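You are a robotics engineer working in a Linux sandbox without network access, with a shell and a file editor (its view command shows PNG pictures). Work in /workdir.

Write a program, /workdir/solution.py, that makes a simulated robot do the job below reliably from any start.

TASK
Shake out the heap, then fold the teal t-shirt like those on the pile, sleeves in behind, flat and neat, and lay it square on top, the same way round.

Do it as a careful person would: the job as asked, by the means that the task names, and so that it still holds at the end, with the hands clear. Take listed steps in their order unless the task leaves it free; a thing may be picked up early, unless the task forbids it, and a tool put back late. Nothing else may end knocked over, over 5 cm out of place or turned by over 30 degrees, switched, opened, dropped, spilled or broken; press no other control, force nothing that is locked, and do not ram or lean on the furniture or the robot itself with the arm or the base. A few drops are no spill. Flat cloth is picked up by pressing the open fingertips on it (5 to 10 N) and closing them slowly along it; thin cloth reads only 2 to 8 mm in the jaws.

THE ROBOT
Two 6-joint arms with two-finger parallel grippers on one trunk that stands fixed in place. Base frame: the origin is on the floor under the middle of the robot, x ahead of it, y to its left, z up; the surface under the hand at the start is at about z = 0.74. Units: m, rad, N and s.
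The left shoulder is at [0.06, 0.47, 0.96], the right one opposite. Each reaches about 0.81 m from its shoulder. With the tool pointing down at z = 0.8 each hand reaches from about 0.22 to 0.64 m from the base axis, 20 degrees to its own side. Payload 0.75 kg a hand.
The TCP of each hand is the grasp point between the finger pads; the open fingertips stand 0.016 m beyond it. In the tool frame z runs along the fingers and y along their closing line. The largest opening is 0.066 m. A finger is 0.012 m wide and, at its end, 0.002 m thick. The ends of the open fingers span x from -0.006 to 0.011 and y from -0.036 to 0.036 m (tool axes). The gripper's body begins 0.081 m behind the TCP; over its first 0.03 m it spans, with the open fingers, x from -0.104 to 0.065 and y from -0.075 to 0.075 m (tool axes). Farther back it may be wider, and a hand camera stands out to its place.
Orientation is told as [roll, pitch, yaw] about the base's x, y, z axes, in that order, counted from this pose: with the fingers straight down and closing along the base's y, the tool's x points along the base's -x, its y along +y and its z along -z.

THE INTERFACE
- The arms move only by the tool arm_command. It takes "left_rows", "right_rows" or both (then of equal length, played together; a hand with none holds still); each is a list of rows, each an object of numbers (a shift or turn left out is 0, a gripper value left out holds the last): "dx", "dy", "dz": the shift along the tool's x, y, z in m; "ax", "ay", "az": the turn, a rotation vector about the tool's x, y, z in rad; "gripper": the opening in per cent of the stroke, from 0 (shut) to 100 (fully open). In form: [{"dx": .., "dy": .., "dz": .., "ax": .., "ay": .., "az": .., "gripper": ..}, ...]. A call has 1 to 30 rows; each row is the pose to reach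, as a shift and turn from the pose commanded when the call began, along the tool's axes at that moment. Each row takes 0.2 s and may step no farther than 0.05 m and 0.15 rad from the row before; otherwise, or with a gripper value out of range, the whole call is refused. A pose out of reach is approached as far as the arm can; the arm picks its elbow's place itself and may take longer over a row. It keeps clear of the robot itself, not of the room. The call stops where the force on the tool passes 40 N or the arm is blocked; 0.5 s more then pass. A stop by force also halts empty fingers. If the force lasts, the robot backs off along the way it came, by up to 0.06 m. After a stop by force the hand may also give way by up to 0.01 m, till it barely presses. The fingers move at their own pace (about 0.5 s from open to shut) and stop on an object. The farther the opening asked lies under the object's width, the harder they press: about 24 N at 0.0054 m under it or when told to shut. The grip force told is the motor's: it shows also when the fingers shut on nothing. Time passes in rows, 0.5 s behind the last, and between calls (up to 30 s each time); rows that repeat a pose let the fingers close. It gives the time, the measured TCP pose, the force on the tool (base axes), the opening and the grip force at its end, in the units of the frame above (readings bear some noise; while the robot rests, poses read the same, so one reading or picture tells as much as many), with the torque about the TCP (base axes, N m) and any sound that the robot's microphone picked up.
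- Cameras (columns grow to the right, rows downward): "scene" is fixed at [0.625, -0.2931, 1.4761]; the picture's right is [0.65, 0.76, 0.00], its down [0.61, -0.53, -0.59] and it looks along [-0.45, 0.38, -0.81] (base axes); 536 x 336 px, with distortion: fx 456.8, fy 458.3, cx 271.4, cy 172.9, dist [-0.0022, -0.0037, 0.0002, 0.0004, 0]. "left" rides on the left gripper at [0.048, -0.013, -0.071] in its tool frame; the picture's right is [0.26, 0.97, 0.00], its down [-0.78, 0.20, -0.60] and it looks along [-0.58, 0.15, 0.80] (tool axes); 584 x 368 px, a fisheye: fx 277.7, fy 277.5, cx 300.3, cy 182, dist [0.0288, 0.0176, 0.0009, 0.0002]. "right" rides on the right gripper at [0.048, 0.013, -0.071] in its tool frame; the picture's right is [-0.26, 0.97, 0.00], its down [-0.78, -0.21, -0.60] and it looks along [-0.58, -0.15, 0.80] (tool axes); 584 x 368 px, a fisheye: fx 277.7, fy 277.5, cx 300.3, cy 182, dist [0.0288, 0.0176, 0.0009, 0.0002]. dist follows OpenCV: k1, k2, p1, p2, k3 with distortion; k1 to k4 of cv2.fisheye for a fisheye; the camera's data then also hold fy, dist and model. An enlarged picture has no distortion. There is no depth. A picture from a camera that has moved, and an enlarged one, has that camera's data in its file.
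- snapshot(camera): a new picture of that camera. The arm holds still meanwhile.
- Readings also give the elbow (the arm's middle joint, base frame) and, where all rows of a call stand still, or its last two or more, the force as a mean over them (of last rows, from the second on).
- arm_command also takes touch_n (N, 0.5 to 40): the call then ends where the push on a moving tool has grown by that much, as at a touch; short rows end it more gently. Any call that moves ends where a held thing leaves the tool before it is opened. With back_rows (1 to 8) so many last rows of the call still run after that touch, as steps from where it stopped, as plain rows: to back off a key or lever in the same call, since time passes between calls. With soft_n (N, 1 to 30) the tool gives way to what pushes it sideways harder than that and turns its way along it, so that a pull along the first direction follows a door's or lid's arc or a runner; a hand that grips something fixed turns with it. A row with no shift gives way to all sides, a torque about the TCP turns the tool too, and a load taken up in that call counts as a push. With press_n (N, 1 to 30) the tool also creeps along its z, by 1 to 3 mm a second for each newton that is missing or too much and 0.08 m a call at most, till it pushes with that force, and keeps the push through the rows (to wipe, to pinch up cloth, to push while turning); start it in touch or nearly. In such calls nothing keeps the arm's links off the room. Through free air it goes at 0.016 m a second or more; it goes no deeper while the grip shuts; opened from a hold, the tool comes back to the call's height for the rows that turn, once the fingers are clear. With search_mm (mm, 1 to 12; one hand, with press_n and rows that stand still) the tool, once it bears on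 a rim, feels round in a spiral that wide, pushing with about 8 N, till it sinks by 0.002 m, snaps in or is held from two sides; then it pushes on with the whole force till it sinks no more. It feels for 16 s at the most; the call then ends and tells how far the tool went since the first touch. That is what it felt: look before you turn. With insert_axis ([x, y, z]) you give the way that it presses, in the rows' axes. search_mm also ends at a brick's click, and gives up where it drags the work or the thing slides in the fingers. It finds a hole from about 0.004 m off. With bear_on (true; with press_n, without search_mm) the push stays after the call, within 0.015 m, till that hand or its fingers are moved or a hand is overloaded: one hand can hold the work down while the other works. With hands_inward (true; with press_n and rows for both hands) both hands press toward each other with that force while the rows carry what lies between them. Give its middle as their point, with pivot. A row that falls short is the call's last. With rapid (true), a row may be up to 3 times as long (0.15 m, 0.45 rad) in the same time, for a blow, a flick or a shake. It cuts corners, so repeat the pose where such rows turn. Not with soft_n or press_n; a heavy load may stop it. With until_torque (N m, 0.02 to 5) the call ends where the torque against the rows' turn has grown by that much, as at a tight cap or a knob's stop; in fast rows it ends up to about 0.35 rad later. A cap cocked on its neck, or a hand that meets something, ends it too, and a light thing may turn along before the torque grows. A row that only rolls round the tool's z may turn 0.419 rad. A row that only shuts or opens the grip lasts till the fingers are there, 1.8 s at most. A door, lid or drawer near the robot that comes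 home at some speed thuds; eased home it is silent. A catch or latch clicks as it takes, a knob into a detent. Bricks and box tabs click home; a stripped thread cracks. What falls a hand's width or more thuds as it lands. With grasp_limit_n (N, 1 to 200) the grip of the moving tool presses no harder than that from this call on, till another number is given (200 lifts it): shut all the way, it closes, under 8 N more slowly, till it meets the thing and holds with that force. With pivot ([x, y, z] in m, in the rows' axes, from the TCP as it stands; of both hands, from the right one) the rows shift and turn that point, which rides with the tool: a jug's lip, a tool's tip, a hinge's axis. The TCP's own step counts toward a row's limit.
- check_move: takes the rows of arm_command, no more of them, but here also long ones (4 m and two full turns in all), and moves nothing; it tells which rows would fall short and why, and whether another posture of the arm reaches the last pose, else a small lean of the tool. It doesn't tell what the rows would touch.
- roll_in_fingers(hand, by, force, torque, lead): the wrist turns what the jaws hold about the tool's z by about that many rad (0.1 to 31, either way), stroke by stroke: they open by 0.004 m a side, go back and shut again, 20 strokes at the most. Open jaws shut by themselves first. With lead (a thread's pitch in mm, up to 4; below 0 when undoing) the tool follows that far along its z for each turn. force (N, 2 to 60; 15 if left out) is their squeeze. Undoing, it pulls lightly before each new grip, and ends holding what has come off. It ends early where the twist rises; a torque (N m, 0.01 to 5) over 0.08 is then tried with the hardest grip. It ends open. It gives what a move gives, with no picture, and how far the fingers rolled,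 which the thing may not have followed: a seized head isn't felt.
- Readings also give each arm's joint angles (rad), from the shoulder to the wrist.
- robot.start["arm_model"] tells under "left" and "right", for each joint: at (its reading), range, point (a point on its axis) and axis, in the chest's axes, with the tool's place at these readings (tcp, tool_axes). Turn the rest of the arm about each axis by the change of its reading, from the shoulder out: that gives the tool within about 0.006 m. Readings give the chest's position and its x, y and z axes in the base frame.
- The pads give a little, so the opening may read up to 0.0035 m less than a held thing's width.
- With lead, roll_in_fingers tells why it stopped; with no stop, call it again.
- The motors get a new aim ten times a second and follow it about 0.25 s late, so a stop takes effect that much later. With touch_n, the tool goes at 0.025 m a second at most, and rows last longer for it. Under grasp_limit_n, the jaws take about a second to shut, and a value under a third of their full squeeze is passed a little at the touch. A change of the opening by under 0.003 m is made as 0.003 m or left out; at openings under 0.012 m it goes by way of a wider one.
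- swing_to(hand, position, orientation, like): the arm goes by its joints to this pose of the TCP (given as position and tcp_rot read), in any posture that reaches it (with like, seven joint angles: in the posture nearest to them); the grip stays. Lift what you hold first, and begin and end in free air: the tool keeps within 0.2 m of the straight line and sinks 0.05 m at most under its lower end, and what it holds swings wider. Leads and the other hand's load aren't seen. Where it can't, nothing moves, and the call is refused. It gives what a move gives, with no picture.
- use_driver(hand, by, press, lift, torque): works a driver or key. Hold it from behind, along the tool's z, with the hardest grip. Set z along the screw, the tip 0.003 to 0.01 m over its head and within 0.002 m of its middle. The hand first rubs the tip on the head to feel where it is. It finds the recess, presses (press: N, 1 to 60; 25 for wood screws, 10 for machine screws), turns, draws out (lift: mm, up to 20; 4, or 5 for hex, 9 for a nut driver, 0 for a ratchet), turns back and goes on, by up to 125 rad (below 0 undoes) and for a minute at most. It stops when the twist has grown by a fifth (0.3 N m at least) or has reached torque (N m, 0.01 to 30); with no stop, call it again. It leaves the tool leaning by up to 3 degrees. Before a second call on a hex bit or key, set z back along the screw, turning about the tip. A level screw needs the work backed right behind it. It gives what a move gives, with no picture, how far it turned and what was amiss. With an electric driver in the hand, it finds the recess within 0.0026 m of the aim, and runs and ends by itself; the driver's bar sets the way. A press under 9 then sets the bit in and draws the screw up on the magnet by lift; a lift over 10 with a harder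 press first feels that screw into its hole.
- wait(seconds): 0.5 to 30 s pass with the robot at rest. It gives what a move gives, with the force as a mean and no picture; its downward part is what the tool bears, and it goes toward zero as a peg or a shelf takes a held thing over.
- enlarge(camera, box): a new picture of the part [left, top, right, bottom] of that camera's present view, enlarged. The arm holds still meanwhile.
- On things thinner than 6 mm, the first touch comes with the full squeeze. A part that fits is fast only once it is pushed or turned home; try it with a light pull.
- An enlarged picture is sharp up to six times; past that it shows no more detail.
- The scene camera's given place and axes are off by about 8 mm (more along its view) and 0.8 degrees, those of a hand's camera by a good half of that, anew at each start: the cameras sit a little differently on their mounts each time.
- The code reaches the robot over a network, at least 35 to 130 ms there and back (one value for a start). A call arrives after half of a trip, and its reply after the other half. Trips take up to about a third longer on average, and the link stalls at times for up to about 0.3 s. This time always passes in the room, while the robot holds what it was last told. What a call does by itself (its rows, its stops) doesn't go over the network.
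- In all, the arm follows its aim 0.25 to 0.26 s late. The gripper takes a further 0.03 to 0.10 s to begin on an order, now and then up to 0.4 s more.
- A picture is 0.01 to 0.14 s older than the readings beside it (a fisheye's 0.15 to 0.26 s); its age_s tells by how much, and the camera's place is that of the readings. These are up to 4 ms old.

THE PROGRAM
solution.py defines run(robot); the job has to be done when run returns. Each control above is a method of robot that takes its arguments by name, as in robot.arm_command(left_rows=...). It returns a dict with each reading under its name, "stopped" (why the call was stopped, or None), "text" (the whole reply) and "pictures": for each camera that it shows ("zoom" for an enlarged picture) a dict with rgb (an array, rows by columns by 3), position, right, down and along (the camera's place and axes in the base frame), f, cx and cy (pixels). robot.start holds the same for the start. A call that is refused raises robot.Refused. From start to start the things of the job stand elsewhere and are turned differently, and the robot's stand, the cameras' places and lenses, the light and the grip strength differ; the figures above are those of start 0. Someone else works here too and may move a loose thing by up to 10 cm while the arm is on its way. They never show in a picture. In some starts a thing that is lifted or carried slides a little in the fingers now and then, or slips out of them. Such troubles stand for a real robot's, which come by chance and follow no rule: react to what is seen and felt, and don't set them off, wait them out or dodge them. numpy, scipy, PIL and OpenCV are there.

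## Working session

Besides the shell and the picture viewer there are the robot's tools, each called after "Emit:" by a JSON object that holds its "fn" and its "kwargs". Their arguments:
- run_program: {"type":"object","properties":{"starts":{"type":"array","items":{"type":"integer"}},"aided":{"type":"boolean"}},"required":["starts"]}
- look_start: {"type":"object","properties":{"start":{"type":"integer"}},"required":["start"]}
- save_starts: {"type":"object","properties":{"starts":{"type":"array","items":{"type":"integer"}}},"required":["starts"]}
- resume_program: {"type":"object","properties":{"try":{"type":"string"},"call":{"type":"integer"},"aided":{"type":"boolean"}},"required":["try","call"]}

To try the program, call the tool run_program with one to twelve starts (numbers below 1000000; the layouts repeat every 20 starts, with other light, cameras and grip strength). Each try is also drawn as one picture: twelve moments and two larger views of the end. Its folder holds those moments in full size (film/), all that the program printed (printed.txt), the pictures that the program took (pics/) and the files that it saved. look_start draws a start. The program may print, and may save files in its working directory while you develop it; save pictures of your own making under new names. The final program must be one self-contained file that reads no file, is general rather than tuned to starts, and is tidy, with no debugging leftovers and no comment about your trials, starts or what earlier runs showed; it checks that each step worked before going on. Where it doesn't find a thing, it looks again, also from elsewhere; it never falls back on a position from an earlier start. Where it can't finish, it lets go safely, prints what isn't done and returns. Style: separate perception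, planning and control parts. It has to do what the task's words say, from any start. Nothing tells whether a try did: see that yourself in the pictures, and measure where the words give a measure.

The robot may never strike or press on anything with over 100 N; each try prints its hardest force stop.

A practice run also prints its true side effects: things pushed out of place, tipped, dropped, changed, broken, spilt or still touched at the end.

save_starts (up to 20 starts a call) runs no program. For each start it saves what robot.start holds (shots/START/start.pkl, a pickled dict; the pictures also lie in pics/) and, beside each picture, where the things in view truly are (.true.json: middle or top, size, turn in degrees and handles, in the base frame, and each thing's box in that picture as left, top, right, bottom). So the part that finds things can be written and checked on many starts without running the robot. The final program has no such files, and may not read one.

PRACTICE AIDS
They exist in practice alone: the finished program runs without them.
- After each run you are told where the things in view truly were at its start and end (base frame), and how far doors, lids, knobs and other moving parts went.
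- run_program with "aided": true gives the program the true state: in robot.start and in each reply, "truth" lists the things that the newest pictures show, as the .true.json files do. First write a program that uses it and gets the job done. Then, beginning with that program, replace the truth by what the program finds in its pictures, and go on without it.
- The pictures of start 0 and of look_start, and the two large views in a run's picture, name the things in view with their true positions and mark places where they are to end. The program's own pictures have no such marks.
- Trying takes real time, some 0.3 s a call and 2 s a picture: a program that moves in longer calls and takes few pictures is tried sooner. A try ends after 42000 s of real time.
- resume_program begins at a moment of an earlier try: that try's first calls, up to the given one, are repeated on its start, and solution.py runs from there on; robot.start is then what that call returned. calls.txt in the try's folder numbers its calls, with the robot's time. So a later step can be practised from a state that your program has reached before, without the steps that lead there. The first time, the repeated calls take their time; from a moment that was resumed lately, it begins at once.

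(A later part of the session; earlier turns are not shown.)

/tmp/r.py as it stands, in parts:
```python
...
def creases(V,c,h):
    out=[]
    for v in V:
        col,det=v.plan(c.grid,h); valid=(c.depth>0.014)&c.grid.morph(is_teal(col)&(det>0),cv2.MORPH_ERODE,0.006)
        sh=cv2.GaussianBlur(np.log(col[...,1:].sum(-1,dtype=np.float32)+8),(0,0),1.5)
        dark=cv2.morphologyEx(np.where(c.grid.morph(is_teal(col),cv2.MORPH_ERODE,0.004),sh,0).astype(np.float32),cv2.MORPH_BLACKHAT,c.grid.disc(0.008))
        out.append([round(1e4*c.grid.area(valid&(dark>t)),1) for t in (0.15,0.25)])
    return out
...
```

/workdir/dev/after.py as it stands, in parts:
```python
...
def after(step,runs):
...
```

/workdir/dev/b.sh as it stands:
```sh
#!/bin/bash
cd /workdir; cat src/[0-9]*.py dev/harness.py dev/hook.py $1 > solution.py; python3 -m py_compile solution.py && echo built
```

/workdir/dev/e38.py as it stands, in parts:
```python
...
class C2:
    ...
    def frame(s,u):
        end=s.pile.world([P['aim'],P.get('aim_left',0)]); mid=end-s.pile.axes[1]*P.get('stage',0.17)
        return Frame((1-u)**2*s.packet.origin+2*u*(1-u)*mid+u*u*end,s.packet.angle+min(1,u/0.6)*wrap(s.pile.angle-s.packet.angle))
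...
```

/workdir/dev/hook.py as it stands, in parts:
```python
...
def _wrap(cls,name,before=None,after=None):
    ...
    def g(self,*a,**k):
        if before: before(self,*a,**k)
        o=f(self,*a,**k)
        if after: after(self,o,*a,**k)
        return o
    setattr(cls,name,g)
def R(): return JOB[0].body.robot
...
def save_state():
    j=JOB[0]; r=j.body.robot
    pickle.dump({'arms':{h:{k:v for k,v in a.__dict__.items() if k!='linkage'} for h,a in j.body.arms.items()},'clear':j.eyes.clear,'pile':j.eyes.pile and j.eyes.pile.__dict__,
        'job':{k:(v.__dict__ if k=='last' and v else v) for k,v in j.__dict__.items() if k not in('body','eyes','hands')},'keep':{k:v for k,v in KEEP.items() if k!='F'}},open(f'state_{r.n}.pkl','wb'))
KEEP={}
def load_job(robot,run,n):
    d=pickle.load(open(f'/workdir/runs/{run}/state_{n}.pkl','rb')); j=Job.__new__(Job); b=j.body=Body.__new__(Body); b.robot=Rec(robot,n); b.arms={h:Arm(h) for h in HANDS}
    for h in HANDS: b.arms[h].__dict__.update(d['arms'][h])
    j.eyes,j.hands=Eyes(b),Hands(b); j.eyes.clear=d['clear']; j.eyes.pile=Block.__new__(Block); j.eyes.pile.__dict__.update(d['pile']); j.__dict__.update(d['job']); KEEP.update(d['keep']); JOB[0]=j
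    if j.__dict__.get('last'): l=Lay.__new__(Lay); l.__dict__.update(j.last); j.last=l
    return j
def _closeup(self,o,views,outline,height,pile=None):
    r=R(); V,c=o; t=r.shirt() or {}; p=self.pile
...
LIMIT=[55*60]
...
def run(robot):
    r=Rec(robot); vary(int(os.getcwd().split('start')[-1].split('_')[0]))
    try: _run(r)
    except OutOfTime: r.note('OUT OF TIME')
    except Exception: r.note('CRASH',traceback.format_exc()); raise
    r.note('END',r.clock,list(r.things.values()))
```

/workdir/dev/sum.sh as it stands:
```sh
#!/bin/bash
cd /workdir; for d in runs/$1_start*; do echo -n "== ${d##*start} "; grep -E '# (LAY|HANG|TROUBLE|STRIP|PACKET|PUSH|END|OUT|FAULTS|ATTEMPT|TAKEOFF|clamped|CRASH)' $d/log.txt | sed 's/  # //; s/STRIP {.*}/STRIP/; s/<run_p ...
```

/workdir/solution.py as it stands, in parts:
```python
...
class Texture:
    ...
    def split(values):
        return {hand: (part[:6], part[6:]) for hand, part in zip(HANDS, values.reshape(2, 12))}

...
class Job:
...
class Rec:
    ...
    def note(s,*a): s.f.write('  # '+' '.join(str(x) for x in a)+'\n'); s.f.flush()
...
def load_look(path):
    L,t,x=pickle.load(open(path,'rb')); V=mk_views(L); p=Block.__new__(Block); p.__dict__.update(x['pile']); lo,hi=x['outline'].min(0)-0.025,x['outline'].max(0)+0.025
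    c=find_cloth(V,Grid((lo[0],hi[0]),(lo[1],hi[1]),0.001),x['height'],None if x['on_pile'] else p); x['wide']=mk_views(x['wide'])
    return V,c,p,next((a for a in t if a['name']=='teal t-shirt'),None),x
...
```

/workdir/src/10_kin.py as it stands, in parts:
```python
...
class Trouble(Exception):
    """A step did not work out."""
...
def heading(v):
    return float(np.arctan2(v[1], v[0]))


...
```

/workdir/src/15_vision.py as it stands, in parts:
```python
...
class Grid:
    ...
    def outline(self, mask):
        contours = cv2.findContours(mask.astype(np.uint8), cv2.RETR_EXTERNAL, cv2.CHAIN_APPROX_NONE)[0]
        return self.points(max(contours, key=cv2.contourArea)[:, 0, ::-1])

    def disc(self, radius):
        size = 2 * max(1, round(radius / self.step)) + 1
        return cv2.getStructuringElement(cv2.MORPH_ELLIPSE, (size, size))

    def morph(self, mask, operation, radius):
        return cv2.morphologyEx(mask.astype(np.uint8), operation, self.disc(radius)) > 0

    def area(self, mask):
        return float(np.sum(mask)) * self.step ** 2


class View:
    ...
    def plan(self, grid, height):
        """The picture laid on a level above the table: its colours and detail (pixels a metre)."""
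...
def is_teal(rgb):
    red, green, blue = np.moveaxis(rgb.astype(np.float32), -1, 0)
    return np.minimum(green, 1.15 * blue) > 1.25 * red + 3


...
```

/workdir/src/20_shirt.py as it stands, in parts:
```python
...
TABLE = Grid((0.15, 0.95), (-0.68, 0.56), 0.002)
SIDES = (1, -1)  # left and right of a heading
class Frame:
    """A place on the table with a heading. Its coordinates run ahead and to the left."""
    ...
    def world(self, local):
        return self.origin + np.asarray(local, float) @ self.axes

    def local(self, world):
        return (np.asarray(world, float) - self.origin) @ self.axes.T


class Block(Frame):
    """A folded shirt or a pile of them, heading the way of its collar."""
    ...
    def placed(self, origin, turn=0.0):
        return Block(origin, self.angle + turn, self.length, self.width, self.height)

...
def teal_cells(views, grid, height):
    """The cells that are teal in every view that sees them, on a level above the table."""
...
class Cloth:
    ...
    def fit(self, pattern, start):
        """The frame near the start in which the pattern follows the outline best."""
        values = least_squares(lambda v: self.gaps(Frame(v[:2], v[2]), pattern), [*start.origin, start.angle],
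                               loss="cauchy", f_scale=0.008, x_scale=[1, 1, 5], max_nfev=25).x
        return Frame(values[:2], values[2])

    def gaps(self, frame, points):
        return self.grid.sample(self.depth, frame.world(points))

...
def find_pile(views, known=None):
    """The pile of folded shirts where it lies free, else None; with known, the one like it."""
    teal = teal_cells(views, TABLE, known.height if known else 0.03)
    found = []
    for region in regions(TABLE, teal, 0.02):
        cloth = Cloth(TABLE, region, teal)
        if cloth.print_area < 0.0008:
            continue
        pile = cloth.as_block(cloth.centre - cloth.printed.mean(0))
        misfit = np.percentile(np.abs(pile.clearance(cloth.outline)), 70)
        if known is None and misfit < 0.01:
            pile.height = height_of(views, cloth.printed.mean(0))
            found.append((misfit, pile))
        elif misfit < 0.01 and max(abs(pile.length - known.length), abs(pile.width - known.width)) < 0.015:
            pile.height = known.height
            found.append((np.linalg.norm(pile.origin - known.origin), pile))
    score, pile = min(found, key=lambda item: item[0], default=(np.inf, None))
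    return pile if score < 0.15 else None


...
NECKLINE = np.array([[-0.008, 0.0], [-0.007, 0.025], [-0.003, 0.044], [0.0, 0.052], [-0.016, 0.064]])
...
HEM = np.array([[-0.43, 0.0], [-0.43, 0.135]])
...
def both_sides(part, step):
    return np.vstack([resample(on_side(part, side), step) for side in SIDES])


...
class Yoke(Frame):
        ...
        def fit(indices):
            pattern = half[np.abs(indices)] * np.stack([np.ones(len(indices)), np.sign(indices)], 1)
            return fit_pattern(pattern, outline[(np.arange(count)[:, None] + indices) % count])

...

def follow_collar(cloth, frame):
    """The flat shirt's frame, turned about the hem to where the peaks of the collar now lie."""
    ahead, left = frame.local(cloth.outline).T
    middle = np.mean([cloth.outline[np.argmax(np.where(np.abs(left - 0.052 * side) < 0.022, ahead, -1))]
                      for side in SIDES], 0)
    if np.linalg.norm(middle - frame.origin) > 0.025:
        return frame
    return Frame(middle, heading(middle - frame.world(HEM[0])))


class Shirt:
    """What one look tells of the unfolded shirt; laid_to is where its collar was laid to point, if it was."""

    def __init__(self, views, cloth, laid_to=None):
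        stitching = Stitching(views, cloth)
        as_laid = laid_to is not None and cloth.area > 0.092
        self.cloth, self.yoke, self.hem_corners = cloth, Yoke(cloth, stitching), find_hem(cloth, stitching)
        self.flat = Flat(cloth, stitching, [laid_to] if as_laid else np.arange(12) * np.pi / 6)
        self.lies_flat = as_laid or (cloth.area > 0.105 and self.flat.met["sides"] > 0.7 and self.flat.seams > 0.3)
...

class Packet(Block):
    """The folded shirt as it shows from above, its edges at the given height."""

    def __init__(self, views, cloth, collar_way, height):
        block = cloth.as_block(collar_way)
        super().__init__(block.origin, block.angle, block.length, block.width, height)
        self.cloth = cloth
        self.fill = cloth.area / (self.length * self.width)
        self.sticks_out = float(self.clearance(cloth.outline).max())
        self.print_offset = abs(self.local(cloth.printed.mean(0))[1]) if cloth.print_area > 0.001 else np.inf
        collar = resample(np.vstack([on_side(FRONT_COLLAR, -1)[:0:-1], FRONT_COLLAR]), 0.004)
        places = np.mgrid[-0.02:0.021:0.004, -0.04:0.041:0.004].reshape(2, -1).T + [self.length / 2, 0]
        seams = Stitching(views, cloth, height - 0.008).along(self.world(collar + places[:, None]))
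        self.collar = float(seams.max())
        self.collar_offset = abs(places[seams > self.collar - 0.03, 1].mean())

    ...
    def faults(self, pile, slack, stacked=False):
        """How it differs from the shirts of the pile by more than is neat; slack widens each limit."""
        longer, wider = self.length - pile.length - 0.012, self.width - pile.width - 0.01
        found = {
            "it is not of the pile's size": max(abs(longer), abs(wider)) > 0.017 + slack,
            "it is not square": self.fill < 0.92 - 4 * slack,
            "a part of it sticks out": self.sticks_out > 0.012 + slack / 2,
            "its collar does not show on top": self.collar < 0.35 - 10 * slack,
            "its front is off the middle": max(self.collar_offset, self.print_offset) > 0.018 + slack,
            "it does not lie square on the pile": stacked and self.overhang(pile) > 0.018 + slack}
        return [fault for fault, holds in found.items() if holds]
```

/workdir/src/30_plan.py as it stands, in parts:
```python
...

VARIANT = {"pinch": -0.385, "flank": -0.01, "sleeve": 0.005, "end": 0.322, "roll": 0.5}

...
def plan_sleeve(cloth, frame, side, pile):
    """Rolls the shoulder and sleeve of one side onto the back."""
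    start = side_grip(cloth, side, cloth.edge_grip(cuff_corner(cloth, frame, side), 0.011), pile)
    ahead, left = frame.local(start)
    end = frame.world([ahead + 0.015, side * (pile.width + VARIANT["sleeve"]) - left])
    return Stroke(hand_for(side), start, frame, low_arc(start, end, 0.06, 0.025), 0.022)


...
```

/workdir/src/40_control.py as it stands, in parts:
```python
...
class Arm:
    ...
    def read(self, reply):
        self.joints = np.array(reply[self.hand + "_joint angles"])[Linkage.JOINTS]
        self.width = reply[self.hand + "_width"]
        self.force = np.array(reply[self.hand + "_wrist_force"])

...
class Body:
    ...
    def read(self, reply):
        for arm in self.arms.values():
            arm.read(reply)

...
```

View /workdir/m.png

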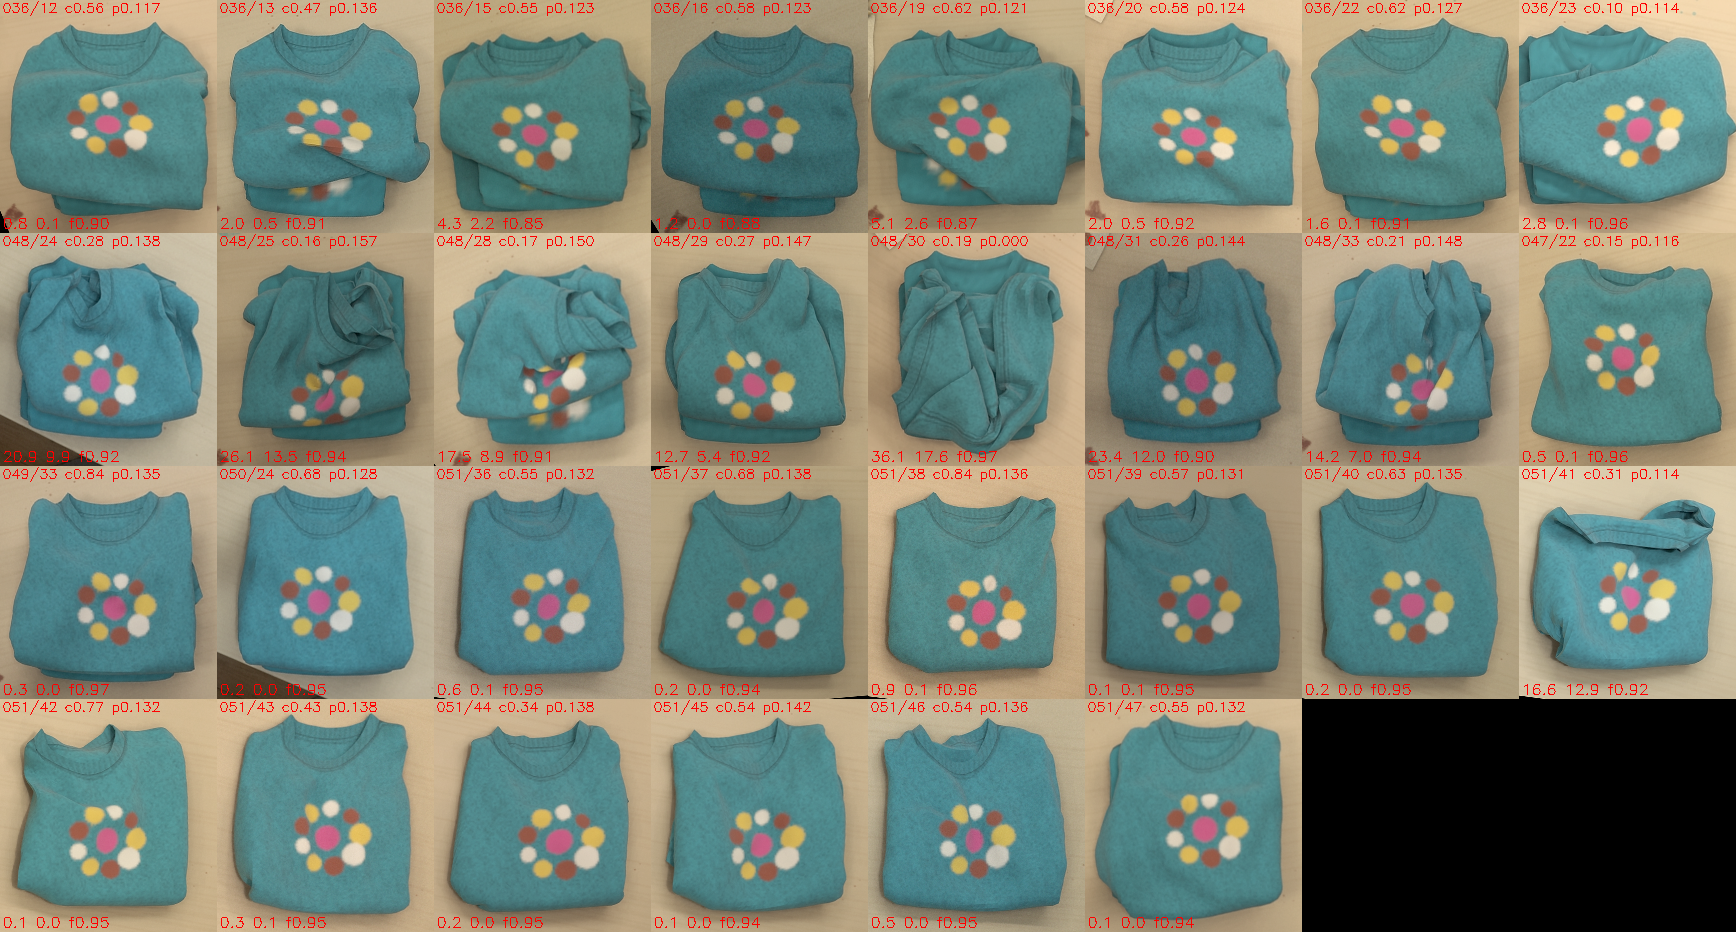

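```bash
cd /workdir; python3 - <<'E'
def sub(f,a,b):
    s=open(f).read(); assert s.count(a)==1,(f,a,s.count(a)); open(f,'w').write(s.replace(a,b))
f='src/20_shirt.py'
s=open(f).read(); i=s.index('def follow_collar'); j=s.index('class Shirt:')
open(f,'w').write(s[:i]+'''def follow_collar(cloth, frame):
    """The flat shirt's frame, turned about the hem to where the neckline now lies."""
    pattern = both_sides(NECKLINE, 0.004)
    fits = [cloth.fit(pattern, Frame(frame.world([0, shift]), frame.angle)) for shift in np.linspace(-0.03, 0.03, 7)]
    neck = min(fits, key=lambda fit: np.abs(cloth.gaps(fit, pattern)).mean()).origin
    if np.linalg.norm(neck - frame.origin) > 0.06:
        raise Trouble("the shirt has shifted")
    return Frame(neck, heading(neck - frame.world(HEM[0])))


'''+s[j:])
sub(f,'''class Packet(Block):''','''def creased_area(view, cloth, height):
    """How much of the cloth, away from its edges, lies in the narrow shadows of creases."""
    grid, colours = cloth.grid, view.plan(cloth.grid, height)[0]
    plain, well_inside = (grid.morph(is_teal(colours), cv2.MORPH_ERODE, margin) for margin in (0.004, 0.006))
    shade = plain * cv2.GaussianBlur(np.log(colours[..., 1:].sum(-1, dtype=np.float32) + 8), (0, 0), 1.5)
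    shadow = cv2.morphologyEx(shade, cv2.MORPH_BLACKHAT, grid.disc(0.008))
    return grid.area(well_inside & (cloth.depth > 0.014) & (shadow > 0.15))


class Packet(Block):''')
sub(f,'''        self.sticks_out = float(''','''        self.creases = np.mean([creased_area(view, cloth, height) for view in views])
        self.sticks_out = float(''')
sub(f,'''            "it is not square"''','''            "it is not smooth": self.creases > 0.00025 + 0.03 * slack,
            "it is not square"''')
sub(f,'self.collar < 0.35 - 10 * slack','self.collar < 0.3 - 10 * slack')
E
python3 dev/sides.py 048 051 | tr -d ',' | sed 's/cuffs.*R /R /'
```

```text
24 frame 0 peaks [1 5 7 3] true [2 5 8 5] R [97 101 102 96 94 77] L [79 79 75 75 77 76] ang 15
25 frame -11 peaks [12 -1 -1 -2] true [14 0 1 -1] R [88 99 99 98 86 66] L [81 87 91 91 75 81] ang 9
26 frame -5 peaks [5 -3 0 -2] true [2 -5 -2 -4] R [94 100 106 109 97 81] L [75 76 75 74 81 80] ang 7
27 frame 6 peaks [-2 2 2 0] true [-2 1 1 -1] R [98 105 112 109 91 70] L [82 85 83 84 71 67] ang 12
28 frame 21 peaks [-21 -5 -2 -2] true [-21 -8 -4 -5] R [74 83 91 92 90 73] L [105 107 108 105 95 95] ang 5
29 frame -2 peaks [5 0 -1 -3] true [1 -4 -4 -8] R [87 95 100 102 90 79] L [76 74 79 85 77 63] ang 15
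30 frame 4 peaks [-2 -5 -4 -10] true [-1 -3 -3 -8] R [84 86 89 92 87 76] L [80 83 84 84 78 78] ang 16
31 frame -2 peaks [5 -3 -3 -6] true [6 -2 -2 -4] R [89 95 97 94 81 68] L [87 92 93 92 77 80] ang 11
32 frame -5 peaks [3 -6 -6 -5] true [-2 -9 -10 -10] R [97 101 104 103 91 79] L [78 81 85 81 69 67] ang 5
33 frame -7 peaks [13 6 11 11] true [9 2 7 6] R [99 102 106 105 98 81] L [80 87 87 88 87 76] ang 5
35 frame 16 peaks [-4 0 1 -1] true [-6 -2 1 -1] R [88 92 106 104 76 65] L [99 100 100 98 80 71] ang 13
36 frame -2 peaks [6 -4 -4 -5] true [9 -2 -2 -4] R [80 87 89 83 67 51] L [80 83 83 83 76 80] ang 8
37 frame -7 peaks [7 -2 0 -3] true [6 -2 -1 -5] R [91 95 96 95 82 79] L [76 80 81 80 69 74] ang 1
38 frame -17 peaks [11 4 3 4] true [9 2 2 2] R [91 93 91 87 83 88] L [78 78 82 81 71 70] ang 11
39 frame -15 peaks [4 3 5 3] true [2 1 1 0] R [107 109 106 103 88 75] L [70 74 76 79 81 81] ang 5
40 frame -2 peaks [6 -4 -3 -6] true [7 -2 -2 -2] R [95 95 88 82 66 61] L [78 80 81 78 78 86] ang 13
41 frame -7 peaks [1 2 1 0] true [-1 2 2 1] R [95 98 95 93 80 103] L [82 86 81 76 71 67] ang 14
42 frame -15 peaks [13 3 1 -2] true [10 -1 -2 -4] R [108 106 96 93 82 73] L [67 72 74 69 69 71] ang 5
43 frame -7 peaks [3 -3 -4 -4] true [-1 -7 -7 -8] R [92 97 96 93 80 73] L [83 81 79 81 79 83] ang 15
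44 frame 7 peaks [6 16 16 -9] true [7 -3 -3 -8] R [77 81 77 74 59 58] L [89 92 92 89 81 76] ang 16
45 frame -21 peaks [20 6 7 6] true [19 6 6 6] R [105 106 105 101 87 75] L [67 70 77 77 79 80] ang 6
46 frame -10 peaks [6 4 5 4] true [6 3 2 1] R [100 103 103 104 96 87] L [83 85 86 88 90 100] ang 4
47 frame -1 peaks [7 -2 -4 -4] true [6 -3 -3 -4] R [91 92 90 87 84 95] L [84 93 88 84 75 70] ang 13
```

```bash
cd /workdir; python3 - <<'E'
def sub(f,a,b):
    s=open(f).read(); assert s.count(a)==1,(f,a,s.count(a)); open(f,'w').write(s.replace(a,b))
f='src/20_shirt.py'
sub(f,'''    neck = min(fits, key=lambda fit: np.abs(cloth.gaps(fit, pattern)).mean()).origin
''','''    ahead, left = min(fits, key=lambda fit: np.abs(cloth.gaps(fit, pattern)).mean()).local(cloth.outline).T
    neck = np.mean([cloth.outline[np.argmax(np.where(np.abs(left - 0.052 * side) < 0.018, ahead, -1))]
                    for side in SIDES], 0)
''')
sub(f,'where the neckline now lies','where the peaks of the collar now lie')
E
python3 dev/sides.py 048 051 | tr -d ',' | sed 's/cuffs.*//; s/peaks.*true//' | tr '\n' '|'; echo; for d in runs/048_* runs/051_*; do grep '# LOOK' $d/log.txt | sed 's/.*pile \[//; s/\] truth.*//' | awk -F', ' -v d=${d##*start} '{printf "%s%s", (NR==1? d" L"$4" h"$6" W ":""), (NR<9? $5" ":"")} END{print ""}'; done
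```

```text
24 frame 4  [-3 1 3 0] |25 frame -12  [15 1 2 0] |26 frame -9  [6 -1 2 0] |27 frame 8  [-4 -1 -1 -3] |28 frame 16  [-16 -3 1 -1] |29 frame -2  [1 -3 -3 -7] |30 frame -1  [4 1 1 -3] |31 frame -6  [10 2 2 0] |32 frame -11  [4 -3 -4 -5] |33 frame -2  [4 -3 2 1] |35 frame 15  [-5 -1 1 -1] |36 frame -8  [15 4 4 2] |37 frame -10  [9 1 2 -2] |38 frame -13  [5 -2 -2 -2] |39 frame -12  [-1 -2 -2 -3] |40 frame -7  [12 3 3 3] |41 frame -7  [-1 2 2 1] |42 frame -14  [8 -2 -3 -5] |43 frame -12  [4 -2 -2 -3] |44 frame 2  [12 2 1 -4] |45 frame -16  [14 1 1 1] |46 frame -6  [2 -2 -3 -3] |47 frame -5  [10 1 0 -1] |
24 L0.212 h0.036 W 0.175 0.171 0.171 0.172 0.171 0.171 0.171 0.171 
25 L0.209 h0.036 W 0.173 0.169 0.169 0.169 0.169 0.17 0.169 0.169 
26 L0.212 h0.032 W 0.173 0.172 0.172 0.172 0.172 0.172 0.172 0.172 
27 L0.212 h0.036 W 0.174 0.171 0.171 0.171 0.171 0.172 0.171 0.171 
28 L0.211 h0.036 W 0.173 0.17 0.17 0.17 0.17 0.17 0.17 0.171 
29 L0.211 h0.028 W 0.171 0.173 0.172 0.173 0.173 0.172 0.173 0.172 
30 L0.208 h0.032 W 0.172 0.17 0.17 0.169 0.17 0.17 0.17 0.17 
31 L0.213 h0.036 W 0.174 0.171 0.171 0.171 0.171 0.171 0.172 0.171 
32 L0.209 h0.038 W 0.174 0.168 0.168 0.167 0.169 0.168 0.171 0.168 
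33 L0.213 h0.036 W 0.175 0.172 0.172 0.173 0.172 0.173 0.171 0.172 
34 L0.203 h0.04 W 0.172 0.165 0.166 0.165 0.165 0.165 0.165 0.163 
35 L0.209 h0.036 W 0.174 0.171 0.17 0.17 0.171 0.171 0.171 0.171 
36 L0.211 h0.034 W 0.173 0.171 0.171 0.171 0.171 0.172 0.17 0.171 
37 L0.211 h0.042 W 0.173 0.166 0.166 0.166 0.166 0.166 0.171 0.166 
38 L0.211 h0.036 W 0.174 0.17 0.17 0.169 0.17 0.169 0.169 0.169 
39 L0.211 h0.038 W 0.174 0.17 0.17 0.17 0.17 0.169 0.169 0.169 
40 L0.21 h0.04 W 0.175 0.167 0.166 0.166 0.164 0.166 0.166 0.171 
41 L0.212 h0.034 W 0.175 0.171 0.172 0.17 0.172 0.172 0.172 0.172 
42 L0.212 h0.038 W 0.174 0.167 0.167 0.167 0.166 0.166 0.167 0.167 
43 L0.213 h0.04 W 0.174 0.168 0.167 0.167 0.168 0.168 0.168 0.167 
44 L0.21 h0.036 W 0.173 0.168 0.169 0.169 0.168 0.169 0.171 0.168 
45 L0.21 h0.042 W 0.172 0.166 0.164 0.163 0.165 0.163 0.165 0.163 
46 L0.213 h0.034 W 0.175 0.173 0.174 0.173 0.173 0.174 0.174 0.174 
47 L0.209 h0.034 W 0.172 0.169 0.169 0.169 0.169 0.169 0.17 0.168 
```

```bash
cd /workdir; python3 - <<'E'
def sub(f,a,b):
    s=open(f).read(); assert s.count(a)==1,(f,a,s.count(a)); open(f,'w').write(s.replace(a,b))
f='src/20_shirt.py'
sub(f,'teal_cells(views, TABLE, known.height if known else 0.03)','teal_cells(views, TABLE, 0.03)')
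sub(f,'''            pile.height = known.height
            found.append((np.linalg.norm(pile.origin - known.origin), pile))''','''            found.append((np.linalg.norm(pile.origin - known.origin), known.placed(pile.origin, pile.angle - known.angle)))''')
sub(f,'self.length - pile.length - 0.012, self.width - pile.width - 0.01','self.length - pile.length - 0.01, self.width - pile.width - 0.007')
f='src/30_plan.py'
sub(f,'VARIANT = {"pinch": -0.385, "flank": -0.01, "sleeve": 0.005, "end": 0.322,','VARIANT = {"pinch": -0.35, "flank": -0.012, "sleeve": {1: -0.015, -1: 0.003}, "end": 0.326,')
sub(f,'VARIANT["sleeve"]','VARIANT["sleeve"][side]')
f='dev/hook.py'
sub(f,"v.__dict__ if k=='last' and v else v","v.__dict__ if k in('last','home') and v else v")
sub(f,"    return j\n","    if j.__dict__.get('home'): l=Block.__new__(Block); l.__dict__.update(j.home); j.home=l\n    return j\n")
sub(f,'''        if before: before(self,*a,**k)
        o=f(self,*a,**k)
        if after: after(self,o,*a,**k)
''','''        def safe(h,*x):
            try: h and h(self,*x,**k)
            except OutOfTime: raise
            except Exception: R().note('HOOKFAIL',traceback.format_exc())
        safe(before,*a); o=f(self,*a,**k); safe(after,o,*a)
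''')
sub(f,"'wmax',","'crease',round(1e4*s.creases,1),'wmax',")
sub(f,"r.note('CRASH',traceback.format_exc()); raise","r.note('CRASH',traceback.format_exc()); raise SystemExit('crash: '+traceback.format_exc().strip().split('\\n')[-1])")
E
cat > dev/v52.py <<'E'
def vary(n):
    Job.SLACKS=(0.0,0.002); LIMIT[0]=105*60
    if n%12 in (0,5):
        f=Packet.faults
        Packet.faults=lambda s,p,slack,stacked=False: (f(s,p,slack,stacked)[:0]+['forced']*stacked) if slack in (0.0,0.005) else f(s,p,slack,stacked)
E
dev/b.sh dev/v52.py; cat > /tmp/t2.py <<'E'
import runpy,os
os.chdir('/tmp'); g=runpy.run_path('/workdir/solution.py'); globals().update(g)
V,c,p,t,x=load_look('/workdir/runs/051_start47/'+sorted(f for f in os.listdir('/workdir/runs/051_start47') if f.startswith('views'))[-2])
t0=time.time(); q=find_pile(x['wide']); q=find_pile(x['wide'],q); print(q.__dict__); pk=Packet(V,c,p.axes[0],0.02); print(pk.creases,time.time()-t0)
E
python3 /tmp/t2.py
```

```text
built
{'origin': array([0.415, 0.252]), 'angle': -0.17573023976648505, 'axes': array([[ 0.985, -0.175],
       [ 0.175,  0.985]]), 'length': np.float64(0.2078122743502352), 'width': np.float64(0.1722859898068866), 'height': 0.034}
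1.2e-05 0.5906383991241455
```

Emit:
{"fn": "run_program", "kwargs": {"starts": [48,49,50,51,52,53,54,55,56,57,58,59], "aided": true}}

```text
start 48: the program ran to its end; ended at 887 s after 629 calls; force stops 0; side effects: none; picture: runs/052_start48/film.png
truly, at the start (base frame, m): teal t-shirt middle [0.467, -0.079, 0.772], its own corners (two of the hem, then the upper outer ends) [[0.554, -0.072, 0.742], [0.481, -0.084, 0.741], [0.421, 0.019, 0.741], [0.525, -0.155, 0.741]], the middle of its top edge [0.379, -0.056, 0.742], 21% lying open; folded teal t-shirt middle [0.437, 0.271, 0.771], turned -104.0 degrees; folded teal t-shirt middle [0.447, 0.27, 0.75], turned -106.0 degrees
truly, at the end (base frame, m): teal t-shirt middle [0.433, 0.268, 0.798], its own corners (two of the hem, then the upper outer ends) [[0.477, 0.257, 0.787], [0.504, 0.229, 0.794], [0.447, 0.295, 0.807], [0.433, 0.268, 0.794]], the middle of its top edge [0.547, 0.261, 0.783], 28% lying open
Not done: folding the shirt neatly onto the pile (a part of it sticks out).

start 49: the program ran to its end; ended at 839 s after 560 calls; force stops 0; side effects: none; picture: runs/052_start49/film.png
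truly, at the start (base frame, m): teal t-shirt middle [0.463, -0.061, 0.772], its own corners (two of the hem, then the upper outer ends) [[0.376, -0.068, 0.742], [0.449, -0.056, 0.741], [0.509, -0.159, 0.741], [0.405, 0.015, 0.741]], the middle of its top edge [0.551, -0.084, 0.742], 21% lying open; folded teal t-shirt middle [0.392, 0.261, 0.771], turned -85.0 degrees; folded teal t-shirt middle [0.404, 0.268, 0.75], turned -88.0 degrees
truly, at the end (base frame, m): teal t-shirt middle [0.382, 0.253, 0.796], its own corners (two of the hem, then the upper outer ends) [[0.428, 0.261, 0.787], [0.445, 0.24, 0.79], [0.412, 0.263, 0.796], [0.352, 0.279, 0.794]], the middle of its top edge [0.508, 0.26, 0.783], 30% lying open
The shirt lies folded on the pile.

start 50: the program ran to its end; ended at 833 s after 583 calls; force stops 0; side effects: none; picture: runs/052_start50/film.png
truly, at the start (base frame, m): teal t-shirt middle [0.467, -0.079, 0.772], its own corners (two of the hem, then the upper outer ends) [[0.554, -0.072, 0.742], [0.481, -0.084, 0.741], [0.421, 0.019, 0.741], [0.525, -0.155, 0.741]], the middle of its top edge [0.379, -0.056, 0.742], 21% lying open; folded teal t-shirt middle [0.453, 0.283, 0.771], turned -59.0 degrees; folded teal t-shirt middle [0.459, 0.288, 0.75], turned -61.0 degrees
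truly, at the end (base frame, m): teal t-shirt middle [0.535, -0.034, 0.756], its own corners (two of the hem, then the upper outer ends) [[0.575, -0.005, 0.746], [0.603, -0.081, 0.758], [0.556, -0.054, 0.757], [0.529, -0.004, 0.749]], the middle of its top edge [0.641, 0.023, 0.742], 29% lying open
Not done: folding the shirt neatly onto the pile (it is not of the pile's size; the pile is not back in its place).

start 51: the program ran to its end; ended at 795 s after 498 calls; force stops 0; side effects: none; picture: runs/052_start51/film.png
truly, at the start (base frame, m): teal t-shirt middle [0.463, -0.061, 0.772], its own corners (two of the hem, then the upper outer ends) [[0.376, -0.068, 0.742], [0.449, -0.056, 0.741], [0.509, -0.159, 0.741], [0.405, 0.015, 0.741]], the middle of its top edge [0.551, -0.084, 0.742], 21% lying open; folded teal t-shirt middle [0.416, 0.291, 0.771], turned -77.0 degrees; folded teal t-shirt middle [0.426, 0.304, 0.75], turned -80.0 degrees
truly, at the end (base frame, m): teal t-shirt middle [0.424, -0.341, 0.762], its own corners (two of the hem, then the upper outer ends) [[0.326, -0.275, 0.755], [0.426, -0.254, 0.742], [0.427, -0.176, 0.751], [0.376, -0.455, 0.759]], the middle of its top edge [0.386, -0.304, 0.783], 26% lying open

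start 52: the program ran to its end; ended at 755 s after 566 calls; force stops 0; side effects: none; picture: runs/052_start52/film.png
truly, at the start (base frame, m): teal t-shirt middle [0.455, -0.054, 0.771], its own corners (two of the hem, then the upper outer ends) [[0.464, -0.014, 0.741], [0.483, -0.064, 0.742], [0.467, -0.174, 0.741], [0.399, -0.017, 0.741]], the middle of its top edge [0.455, -0.078, 0.783], 20% lying open; folded teal t-shirt middle [0.446, 0.287, 0.771], turned -94.0 degrees; folded teal t-shirt middle [0.456, 0.286, 0.75], turned -97.0 degrees
truly, at the end (base frame, m): teal t-shirt middle [0.434, 0.278, 0.8], its own corners (two of the hem, then the upper outer ends) [[0.406, 0.188, 0.762], [0.503, 0.238, 0.795], [0.44, 0.263, 0.815], [0.442, 0.332, 0.791]], the middle of its top edge [0.562, 0.268, 0.788], 28% lying open
Not done: folding the shirt neatly onto the pile (a part of it sticks out).

start 53: the program ran to its end; ended at 915 s after 673 calls; force stops 0; side effects: none; picture: runs/052_start53/film.png
truly, at the start (base frame, m): teal t-shirt middle [0.455, -0.054, 0.771], its own corners (two of the hem, then the upper outer ends) [[0.464, -0.014, 0.741], [0.483, -0.064, 0.742], [0.467, -0.174, 0.741], [0.399, -0.017, 0.741]], the middle of its top edge [0.455, -0.078, 0.783], 20% lying open; folded teal t-shirt middle [0.429, 0.278, 0.771], turned -105.0 degrees; folded teal t-shirt middle [0.438, 0.278, 0.75], turned -108.0 degrees
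truly, at the end (base frame, m): teal t-shirt middle [0.418, 0.276, 0.797], its own corners (two of the hem, then the upper outer ends) [[0.47, 0.263, 0.798], [0.473, 0.196, 0.79], [0.405, 0.259, 0.787], [0.417, 0.358, 0.8]], the middle of its top edge [0.535, 0.249, 0.783], 30% lying open
Not done: folding the shirt neatly onto the pile (a part of it sticks out).

start 54: the program ran to its end; ended at 449 s after 330 calls; force stops 0; side effects: none; picture: runs/052_start54/film.png
truly, at the start (base frame, m): teal t-shirt middle [0.455, -0.054, 0.771], its own corners (two of the hem, then the upper outer ends) [[0.464, -0.014, 0.741], [0.483, -0.064, 0.742], [0.467, -0.174, 0.741], [0.399, -0.017, 0.741]], the middle of its top edge [0.455, -0.078, 0.783], 20% lying open; folded teal t-shirt middle [0.411, 0.252, 0.771], turned -82.0 degrees; folded teal t-shirt middle [0.422, 0.262, 0.75], turned -85.0 degrees
truly, at the end (base frame, m): teal t-shirt middle [0.444, -0.088, 0.772], its own corners (two of the hem, then the upper outer ends) [[0.367, -0.032, 0.741], [0.448, -0.113, 0.741], [0.447, -0.044, 0.806], [0.424, -0.044, 0.747]], the middle of its top edge [0.498, -0.081, 0.76], 17% lying open; folded teal t-shirt middle [0.413, 0.244, 0.771], turned -81.0 degrees; folded teal t-shirt middle [0.426, 0.252, 0.75], turned -81.0 degrees; spotted cloth middle [0.632, 0.521, 0.755], its own corners [[0.768, 0.591, 0.741], [0.553, 0.601, 0.741], [0.505, 0.443, 0.741], [0.748, 0.454, 0.742]], 38% lying open
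Not done: folding the shirt neatly onto the pile (the cloth could not be pinched).

start 55: the program ran to its end; ended at 675 s after 472 calls; force stops 0; side effects: none; picture: runs/052_start55/film.png
truly, at the start (base frame, m): teal t-shirt middle [0.455, -0.054, 0.771], its own corners (two of the hem, then the upper outer ends) [[0.464, -0.014, 0.741], [0.483, -0.064, 0.742], [0.467, -0.174, 0.741], [0.399, -0.017, 0.741]], the middle of its top edge [0.455, -0.078, 0.783], 20% lying open; folded teal t-shirt middle [0.473, 0.252, 0.771], turned -106.0 degrees; folded teal t-shirt middle [0.483, 0.253, 0.75], turned -108.0 degrees
truly, at the end (base frame, m): teal t-shirt middle [0.446, -0.061, 0.748], its own corners (two of the hem, then the upper outer ends) [[0.652, -0.005, 0.75], [0.647, -0.041, 0.756], [0.363, -0.053, 0.75], [0.383, -0.088, 0.767]], the middle of its top edge [0.255, -0.096, 0.742], 50% lying open; folded teal t-shirt middle [0.47, 0.259, 0.771], turned -105.0 degrees; folded teal t-shirt middle [0.482, 0.255, 0.75], turned -108.0 degrees
Not done: folding the shirt neatly onto the pile (an arm was stopped on its way).

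start 56: the program ran to its end; ended at 758 s after 521 calls; force stops 0; side effects: none; picture: runs/052_start56/film.png
truly, at the start (base frame, m): teal t-shirt middle [0.455, -0.054, 0.771], its own corners (two of the hem, then the upper outer ends) [[0.464, -0.014, 0.741], [0.483, -0.064, 0.742], [0.467, -0.174, 0.741], [0.399, -0.017, 0.741]], the middle of its top edge [0.455, -0.078, 0.783], 20% lying open; folded teal t-shirt middle [0.426, 0.275, 0.771], turned -112.0 degrees; folded teal t-shirt middle [0.435, 0.279, 0.75], turned -114.0 degrees
truly, at the end (base frame, m): teal t-shirt middle [0.413, 0.271, 0.797], its own corners (two of the hem, then the upper outer ends) [[0.402, 0.227, 0.783], [0.415, 0.18, 0.804], [0.42, 0.294, 0.784], [0.42, 0.347, 0.793]], the middle of its top edge [0.53, 0.224, 0.785], 31% lying open
The shirt lies folded on the pile.

start 57: the program ran to its end; ended at 455 s after 352 calls; force stops 0; side effects: none; picture: runs/052_start57/film.png
truly, at the start (base frame, m): teal t-shirt middle [0.463, -0.061, 0.772], its own corners (two of the hem, then the upper outer ends) [[0.376, -0.068, 0.742], [0.449, -0.056, 0.741], [0.509, -0.159, 0.741], [0.405, 0.015, 0.741]], the middle of its top edge [0.551, -0.084, 0.742], 21% lying open; folded teal t-shirt middle [0.477, 0.297, 0.771], turned -99.0 degrees; folded teal t-shirt middle [0.486, 0.294, 0.75], turned -101.0 degrees
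truly, at the end (base frame, m): teal t-shirt middle [0.462, 0.305, 0.796], its own corners (two of the hem, then the upper outer ends) [[0.538, 0.321, 0.794], [0.52, 0.265, 0.792], [0.478, 0.316, 0.793], [0.461, 0.363, 0.801]], the middle of its top edge [0.576, 0.311, 0.79], 29% lying open
The shirt lies folded on the pile.

start 58: the program ran to its end; ended at 569 s after 425 calls; force stops 0; side effects: none; picture: runs/052_start58/film.png
truly, at the start (base frame, m): teal t-shirt middle [0.455, -0.054, 0.771], its own corners (two of the hem, then the upper outer ends) [[0.464, -0.014, 0.741], [0.483, -0.064, 0.742], [0.467, -0.174, 0.741], [0.399, -0.017, 0.741]], the middle of its top edge [0.455, -0.078, 0.783], 20% lying open; folded teal t-shirt middle [0.454, 0.284, 0.771], turned -65.0 degrees; folded teal t-shirt middle [0.461, 0.29, 0.75], turned -68.0 degrees
truly, at the end (base frame, m): teal t-shirt middle [0.441, 0.289, 0.796], its own corners (two of the hem, then the upper outer ends) [[0.487, 0.345, 0.798], [0.503, 0.265, 0.8], [0.431, 0.314, 0.802], [0.44, 0.342, 0.79]], the middle of its top edge [0.546, 0.357, 0.783], 30% lying open
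The shirt lies folded on the pile.

start 59: the program ran to its end; ended at 513 s after 373 calls; force stops 0; side effects: none; picture: runs/052_start59/film.png
truly, at the start (base frame, m): teal t-shirt middle [0.455, -0.054, 0.771], its own corners (two of the hem, then the upper outer ends) [[0.464, -0.014, 0.741], [0.483, -0.064, 0.742], [0.467, -0.174, 0.741], [0.399, -0.017, 0.741]], the middle of its top edge [0.455, -0.078, 0.783], 20% lying open; folded teal t-shirt middle [0.475, 0.303, 0.771], turned -90.0 degrees; folded teal t-shirt middle [0.486, 0.306, 0.75], turned -92.0 degrees
truly, at the end (base frame, m): teal t-shirt middle [0.484, 0.3, 0.798], its own corners (two of the hem, then the upper outer ends) [[0.544, 0.299, 0.79], [0.527, 0.26, 0.787], [0.501, 0.327, 0.813], [0.498, 0.331, 0.805]], the middle of its top edge [0.596, 0.273, 0.788], 28% lying open
The shirt lies folded on the pile.
```

```bash
cd /workdir; dev/sum.sh 052 | sed 's/overhang 0\.[2-5][0-9]*//; s/it is not//g' | cut -c1-330
```

```text
== 48 A H H e s s h STRIP [0.184, 0.179, 0.172] 0.426 
   PACKET [0.549, -0.039, 11.602, 0.216, 0.199] fill 0.964 out 0.007 print 0.012 collar [0.749, 0.011] crease 0.2 wmax 0.209  FAULTS [" of the pile's size"] P P clamped True [0.0053, 0.0068] 
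   PACKET [0.433, 0.251, -17.936, 0.218, 0.2] fill 0.949 out 0.008 print 0.003 collar [0.759, 0.002] crease 0.8 wmax 0.212 overhang 0.021 P FAULTS [] A 
   PACKET [0.434, 0.256, -16.915, 0.218, 0.199] fill 0.95 out 0.008 print 0.003 collar [0.732, 0.002] crease 0.9 wmax 0.211 overhang 0.021 TAKEOFF H H e h s h s s h h STRIP [0.176, 0.178, 0.158] 0.421 FAULTS [] P P clamped True [0.0076, 0.0061] 
   PACKET [0.434, 0.252, -14.277, 0.22, 0.189] fill 0.961 out 0.021 print 0.01 collar [0.575, 0.019] crease 2.0 wmax 0.212 overhang 0.008 P FAULTS ['a part of it sticks out'] END 886.1 
== 49 A H H e s s h STRIP [0.171, 0.175, 0.151] 0.428 
   PACKET [0.528, -0.058, 20.033, 0.224, 0.189] fill 0.916 out 0.007 print 0.0 collar [0.576, 0.013] crease 0.5 wmax 0.201  FAULTS [' square'] A H H e H H e TROUBLE the cloth is not in the fingers H H e h s h STRIP [0.172, 0.173, 0.151] 0.425 
   PACKET [0.513, -0.033, 18.685, 0.227, 0.195] fill 0.942 out 0.009 print 0.014 collar [0.617, 0.01] crease 0.3 wmax 0.206  FAULTS [] P clamped True [0.0063, 0.0084] 
   PACKET [0.399, 0.237, 4.411, 0.225, 0.195] fill 0.962 out 0.011 print 0.009 collar [0.49, 0.009] crease 0.2 wmax 0.21 overhang 0.012 P FAULTS [] END 838.7 
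== 50 A H H e s s h STRIP [0.17, 0.174, 0.153] 0.412 
   PACKET [0.535, -0.032, 12.447, 0.226, 0.195] fill 0.916 out 0.006 print 0.015 collar [0.415, 0.006] crease 0.6 wmax 0.204  FAULTS [' square'] A H H H e s s s h STRIP [0.169, 0.165, 0.152] 0.413 
   PACKET [0.54, -0.033, 16.721, 0.222, 0.178] fill 0.95 out 0.007 print 0.011 collar [0.642, 0.006] crease 0.2 wmax 0.19  FAULTS [] P P clamped True [0.0448, 0.0442] 
   PACKET [0.368, 0.18, 33.346, 0.197, 0.153] fill 0.968 out 0.002 print 0.001 collar [0.893, 0.004] crease 0.4 wmax 0.158 overhang 0.017 P P P P FAULTS [" of the pile's size"] END 832.3 
== 51 A H H e TROUBLE the cloth is not in the fingers H H e h H H H H e TROUBLE the cloth is not in the fingers H H e h h STRIP [0.179, 0.183, 0.167] 0.423 
   PACKET [0.531, -0.028, 11.012, 0.224, 0.205] fill 0.934 out 0.011 print 0.0 collar [0.303, 0.002] crease 0.5 wmax 0.22  FAULTS [" of the pile's size"] A H H OUT OF TIME END 794.7 
== 52 A H H e s s h s h STRIP [0.175, 0.172, 0.153] 0.418 
   PACKET [0.519, -0.033, 6.851, 0.216, 0.201] fill 0.944 out 0.006 print 0.017 collar [0.538, 0.008] crease 0.2 wmax 0.209  FAULTS [" of the pile's size"] A H H e H H e s h STRIP [0.17, 0.175, 0.158] 0.422 
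   PACKET [0.511, -0.047, 12.008, 0.22, 0.185] fill 0.92 out 0.011 print 0.016 collar [0.497, 0.008] crease 0.6 wmax 0.2  FAULTS [] P clamped True [0.006, 0.008] 
   PACKET [0.444, 0.215, -7.519, 0.219, 0.175] fill 0.987 out 0.018 print 0.002 collar [0.351, 0.011] crease 0.2 wmax 0.201 overhang 0.024 P FAULTS ['a part of it sticks out'] END 754.3 
== 53 A H H e s s h STRIP [0.156, 0.171, 0.155] 0.42 
   PACKET [0.526, -0.067, 9.913, 0.217, 0.176] fill 0.934 out 0.008 print 0.005 collar [0.445, 0.004] crease 0.2 wmax 0.189  FAULTS [] P clamped True [0.0065, 0.0065] 
   PACKET [0.422, 0.239, -17.182, 0.212, 0.18] fill 0.96 out 0.01 print 0.008 collar [0.67, 0.017] crease 0.3 wmax 0.194 overhang 0.007 P FAULTS [] A 
   PACKET [0.431, 0.269, -15.903, 0.214, 0.181] fill 0.958 out 0.009 print 0.009 collar [0.671, 0.019] crease 0.3 wmax 0.194 overhang 0.006 TAKEOFF H H e h H H e h H H H H e s s h STRIP [0.166, 0.174, 0.169] 0.422 FAULTS ['a part of it sticks out'] P clamped True [0.0061, 0.0078] 
   PACKET [0.43, 0.255, -17.591, 0.219, 0.193] fill 0.963 out 0.021 print 0.002 collar [0.486, 0.01] crease 0.7 wmax 0.22 overhang 0.011 P FAULTS ['a part of it sticks out'] END 914.7 
== 54 A H H e h s s h STRIP [0.179, 0.174, 0.143] 0.431 
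   PACKET [0.517, -0.06, 13.575, 0.221, 0.192] fill 0.952 out 0.002 print 0.004 collar [0.562, 0.007] crease 0.1 wmax 0.197  FAULTS [] P clamped True [0.0058, 0.0142] 
   PACKET [0.413, 0.213, 10.52, 0.218, 0.183] fill 0.95 out 0.014 print 0.006 collar [0.415, 0.006] crease 4.7 wmax 0.202 overhang 0.014 P FAULTS [' smooth'] A 
   PACKET [0.409, 0.241, 12.511, 0.218, 0.185] fill 0.939 out 0.008 print 0.005 collar [0.389, 0.002] crease 4.2 wmax 0.199 overhang 0.015 TAKEOFF TAKEOFF TROUBLE the cloth could not be pinched END 448.9 
== 55 A H H H s h STRIP [0.182, 0.168, 0.141] 0.421 
   PACKET [0.53, -0.038, 17.156, 0.22, 0.205] fill 0.95 out 0.007 print 0.002 collar [0.59, 0.002] crease 0.2 wmax 0.216  FAULTS [" of the pile's size"] A H H H e s h s h STRIP [0.18, 0.181, 0.153] 0.421 TROUBLE an arm was stopped on its way END 674.7 
== 56 A H H e s s h STRIP [0.171, 0.187, 0.162] 0.425 
   PACKET [0.517, -0.042, 10.148, 0.216, 0.2] fill 0.939 out 0.011 print 0.014 collar [0.614, 0.007] crease 0.1 wmax 0.216  FAULTS [" of the pile's size"] A H TROUBLE the cloth is not in the fingers H H e h TROUBLE the cloth could not be pinched h s s h STRIP [0.179, 0.186, 0.155] 0.427 
   PACKET [0.518, -0.025, 14.91, 0.221, 0.201] fill 0.933 out 0.008 print 0.016 collar [0.635, 0.021] crease 0.5 wmax 0.211  FAULTS [" of the pile's size", 'its front is off the middle'] P clamped True [0.0047, 0.0066] 
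   PACKET [0.424, 0.264, -19.495, 0.222, 0.205] fill 0.932 out 0.008 print 0.014 collar [0.303, 0.009] crease 0.7 wmax 0.216 overhang 0.019 P FAULTS [] END 756.8 
== 57 A H H e s s h h STRIP [0.184, 0.188, 0.168] 0.426 
   PACKET [0.518, -0.02, 6.097, 0.221, 0.193] fill 0.947 out 0.008 print 0.001 collar [0.558, 0.008] crease 0.2 wmax 0.205  FAULTS [] P P clamped True [0.0081, 0.0063] 
   PACKET [0.423, 0.235, -6.346, 0.22, 0.191] fill 0.941 out 0.011 print 0.005 collar [0.639, 0.016] crease 0.2 wmax 0.207 overhang 0.008 P P FAULTS [] END 455.2 
== 58 A H H e H H e s s h h STRIP [0.176, 0.184, 0.167] 0.427 
   PACKET [0.531, -0.026, 16.855, 0.229, 0.192] fill 0.937 out 0.005 print 0.011 collar [0.71, 0.006] crease 0.4 wmax 0.201  FAULTS [] P P P clamped True [0.0078, 0.0065] 
   PACKET [0.397, 0.194, 30.369, 0.225, 0.192] fill 0.95 out 0.008 print 0.008 collar [0.656, 0.002] crease 0.1 wmax 0.203 overhang 0.015 P P FAULTS [] END 569.0 
== 59 A H H e h s s h TROUBLE the cloth could not be pinched h STRIP [0.173, 0.179, 0.168] 0.431 
   PACKET [0.49, 0.03, 3.648, 0.223, 0.18] fill 0.947 out 0.003 print 0.003 collar [0.448, 0.018] crease 0.1 wmax 0.187  FAULTS [] P P clamped True [0.0063, 0.0066] 
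   PACKET [0.383, 0.25, -17.458, 0.214, 0.193] fill 0.954 out 0.003 print 0.007 collar [0.627, 0.012] crease 0.8 wmax 0.198 overhang 0.013 P P FAULTS [] END 512.6 
```

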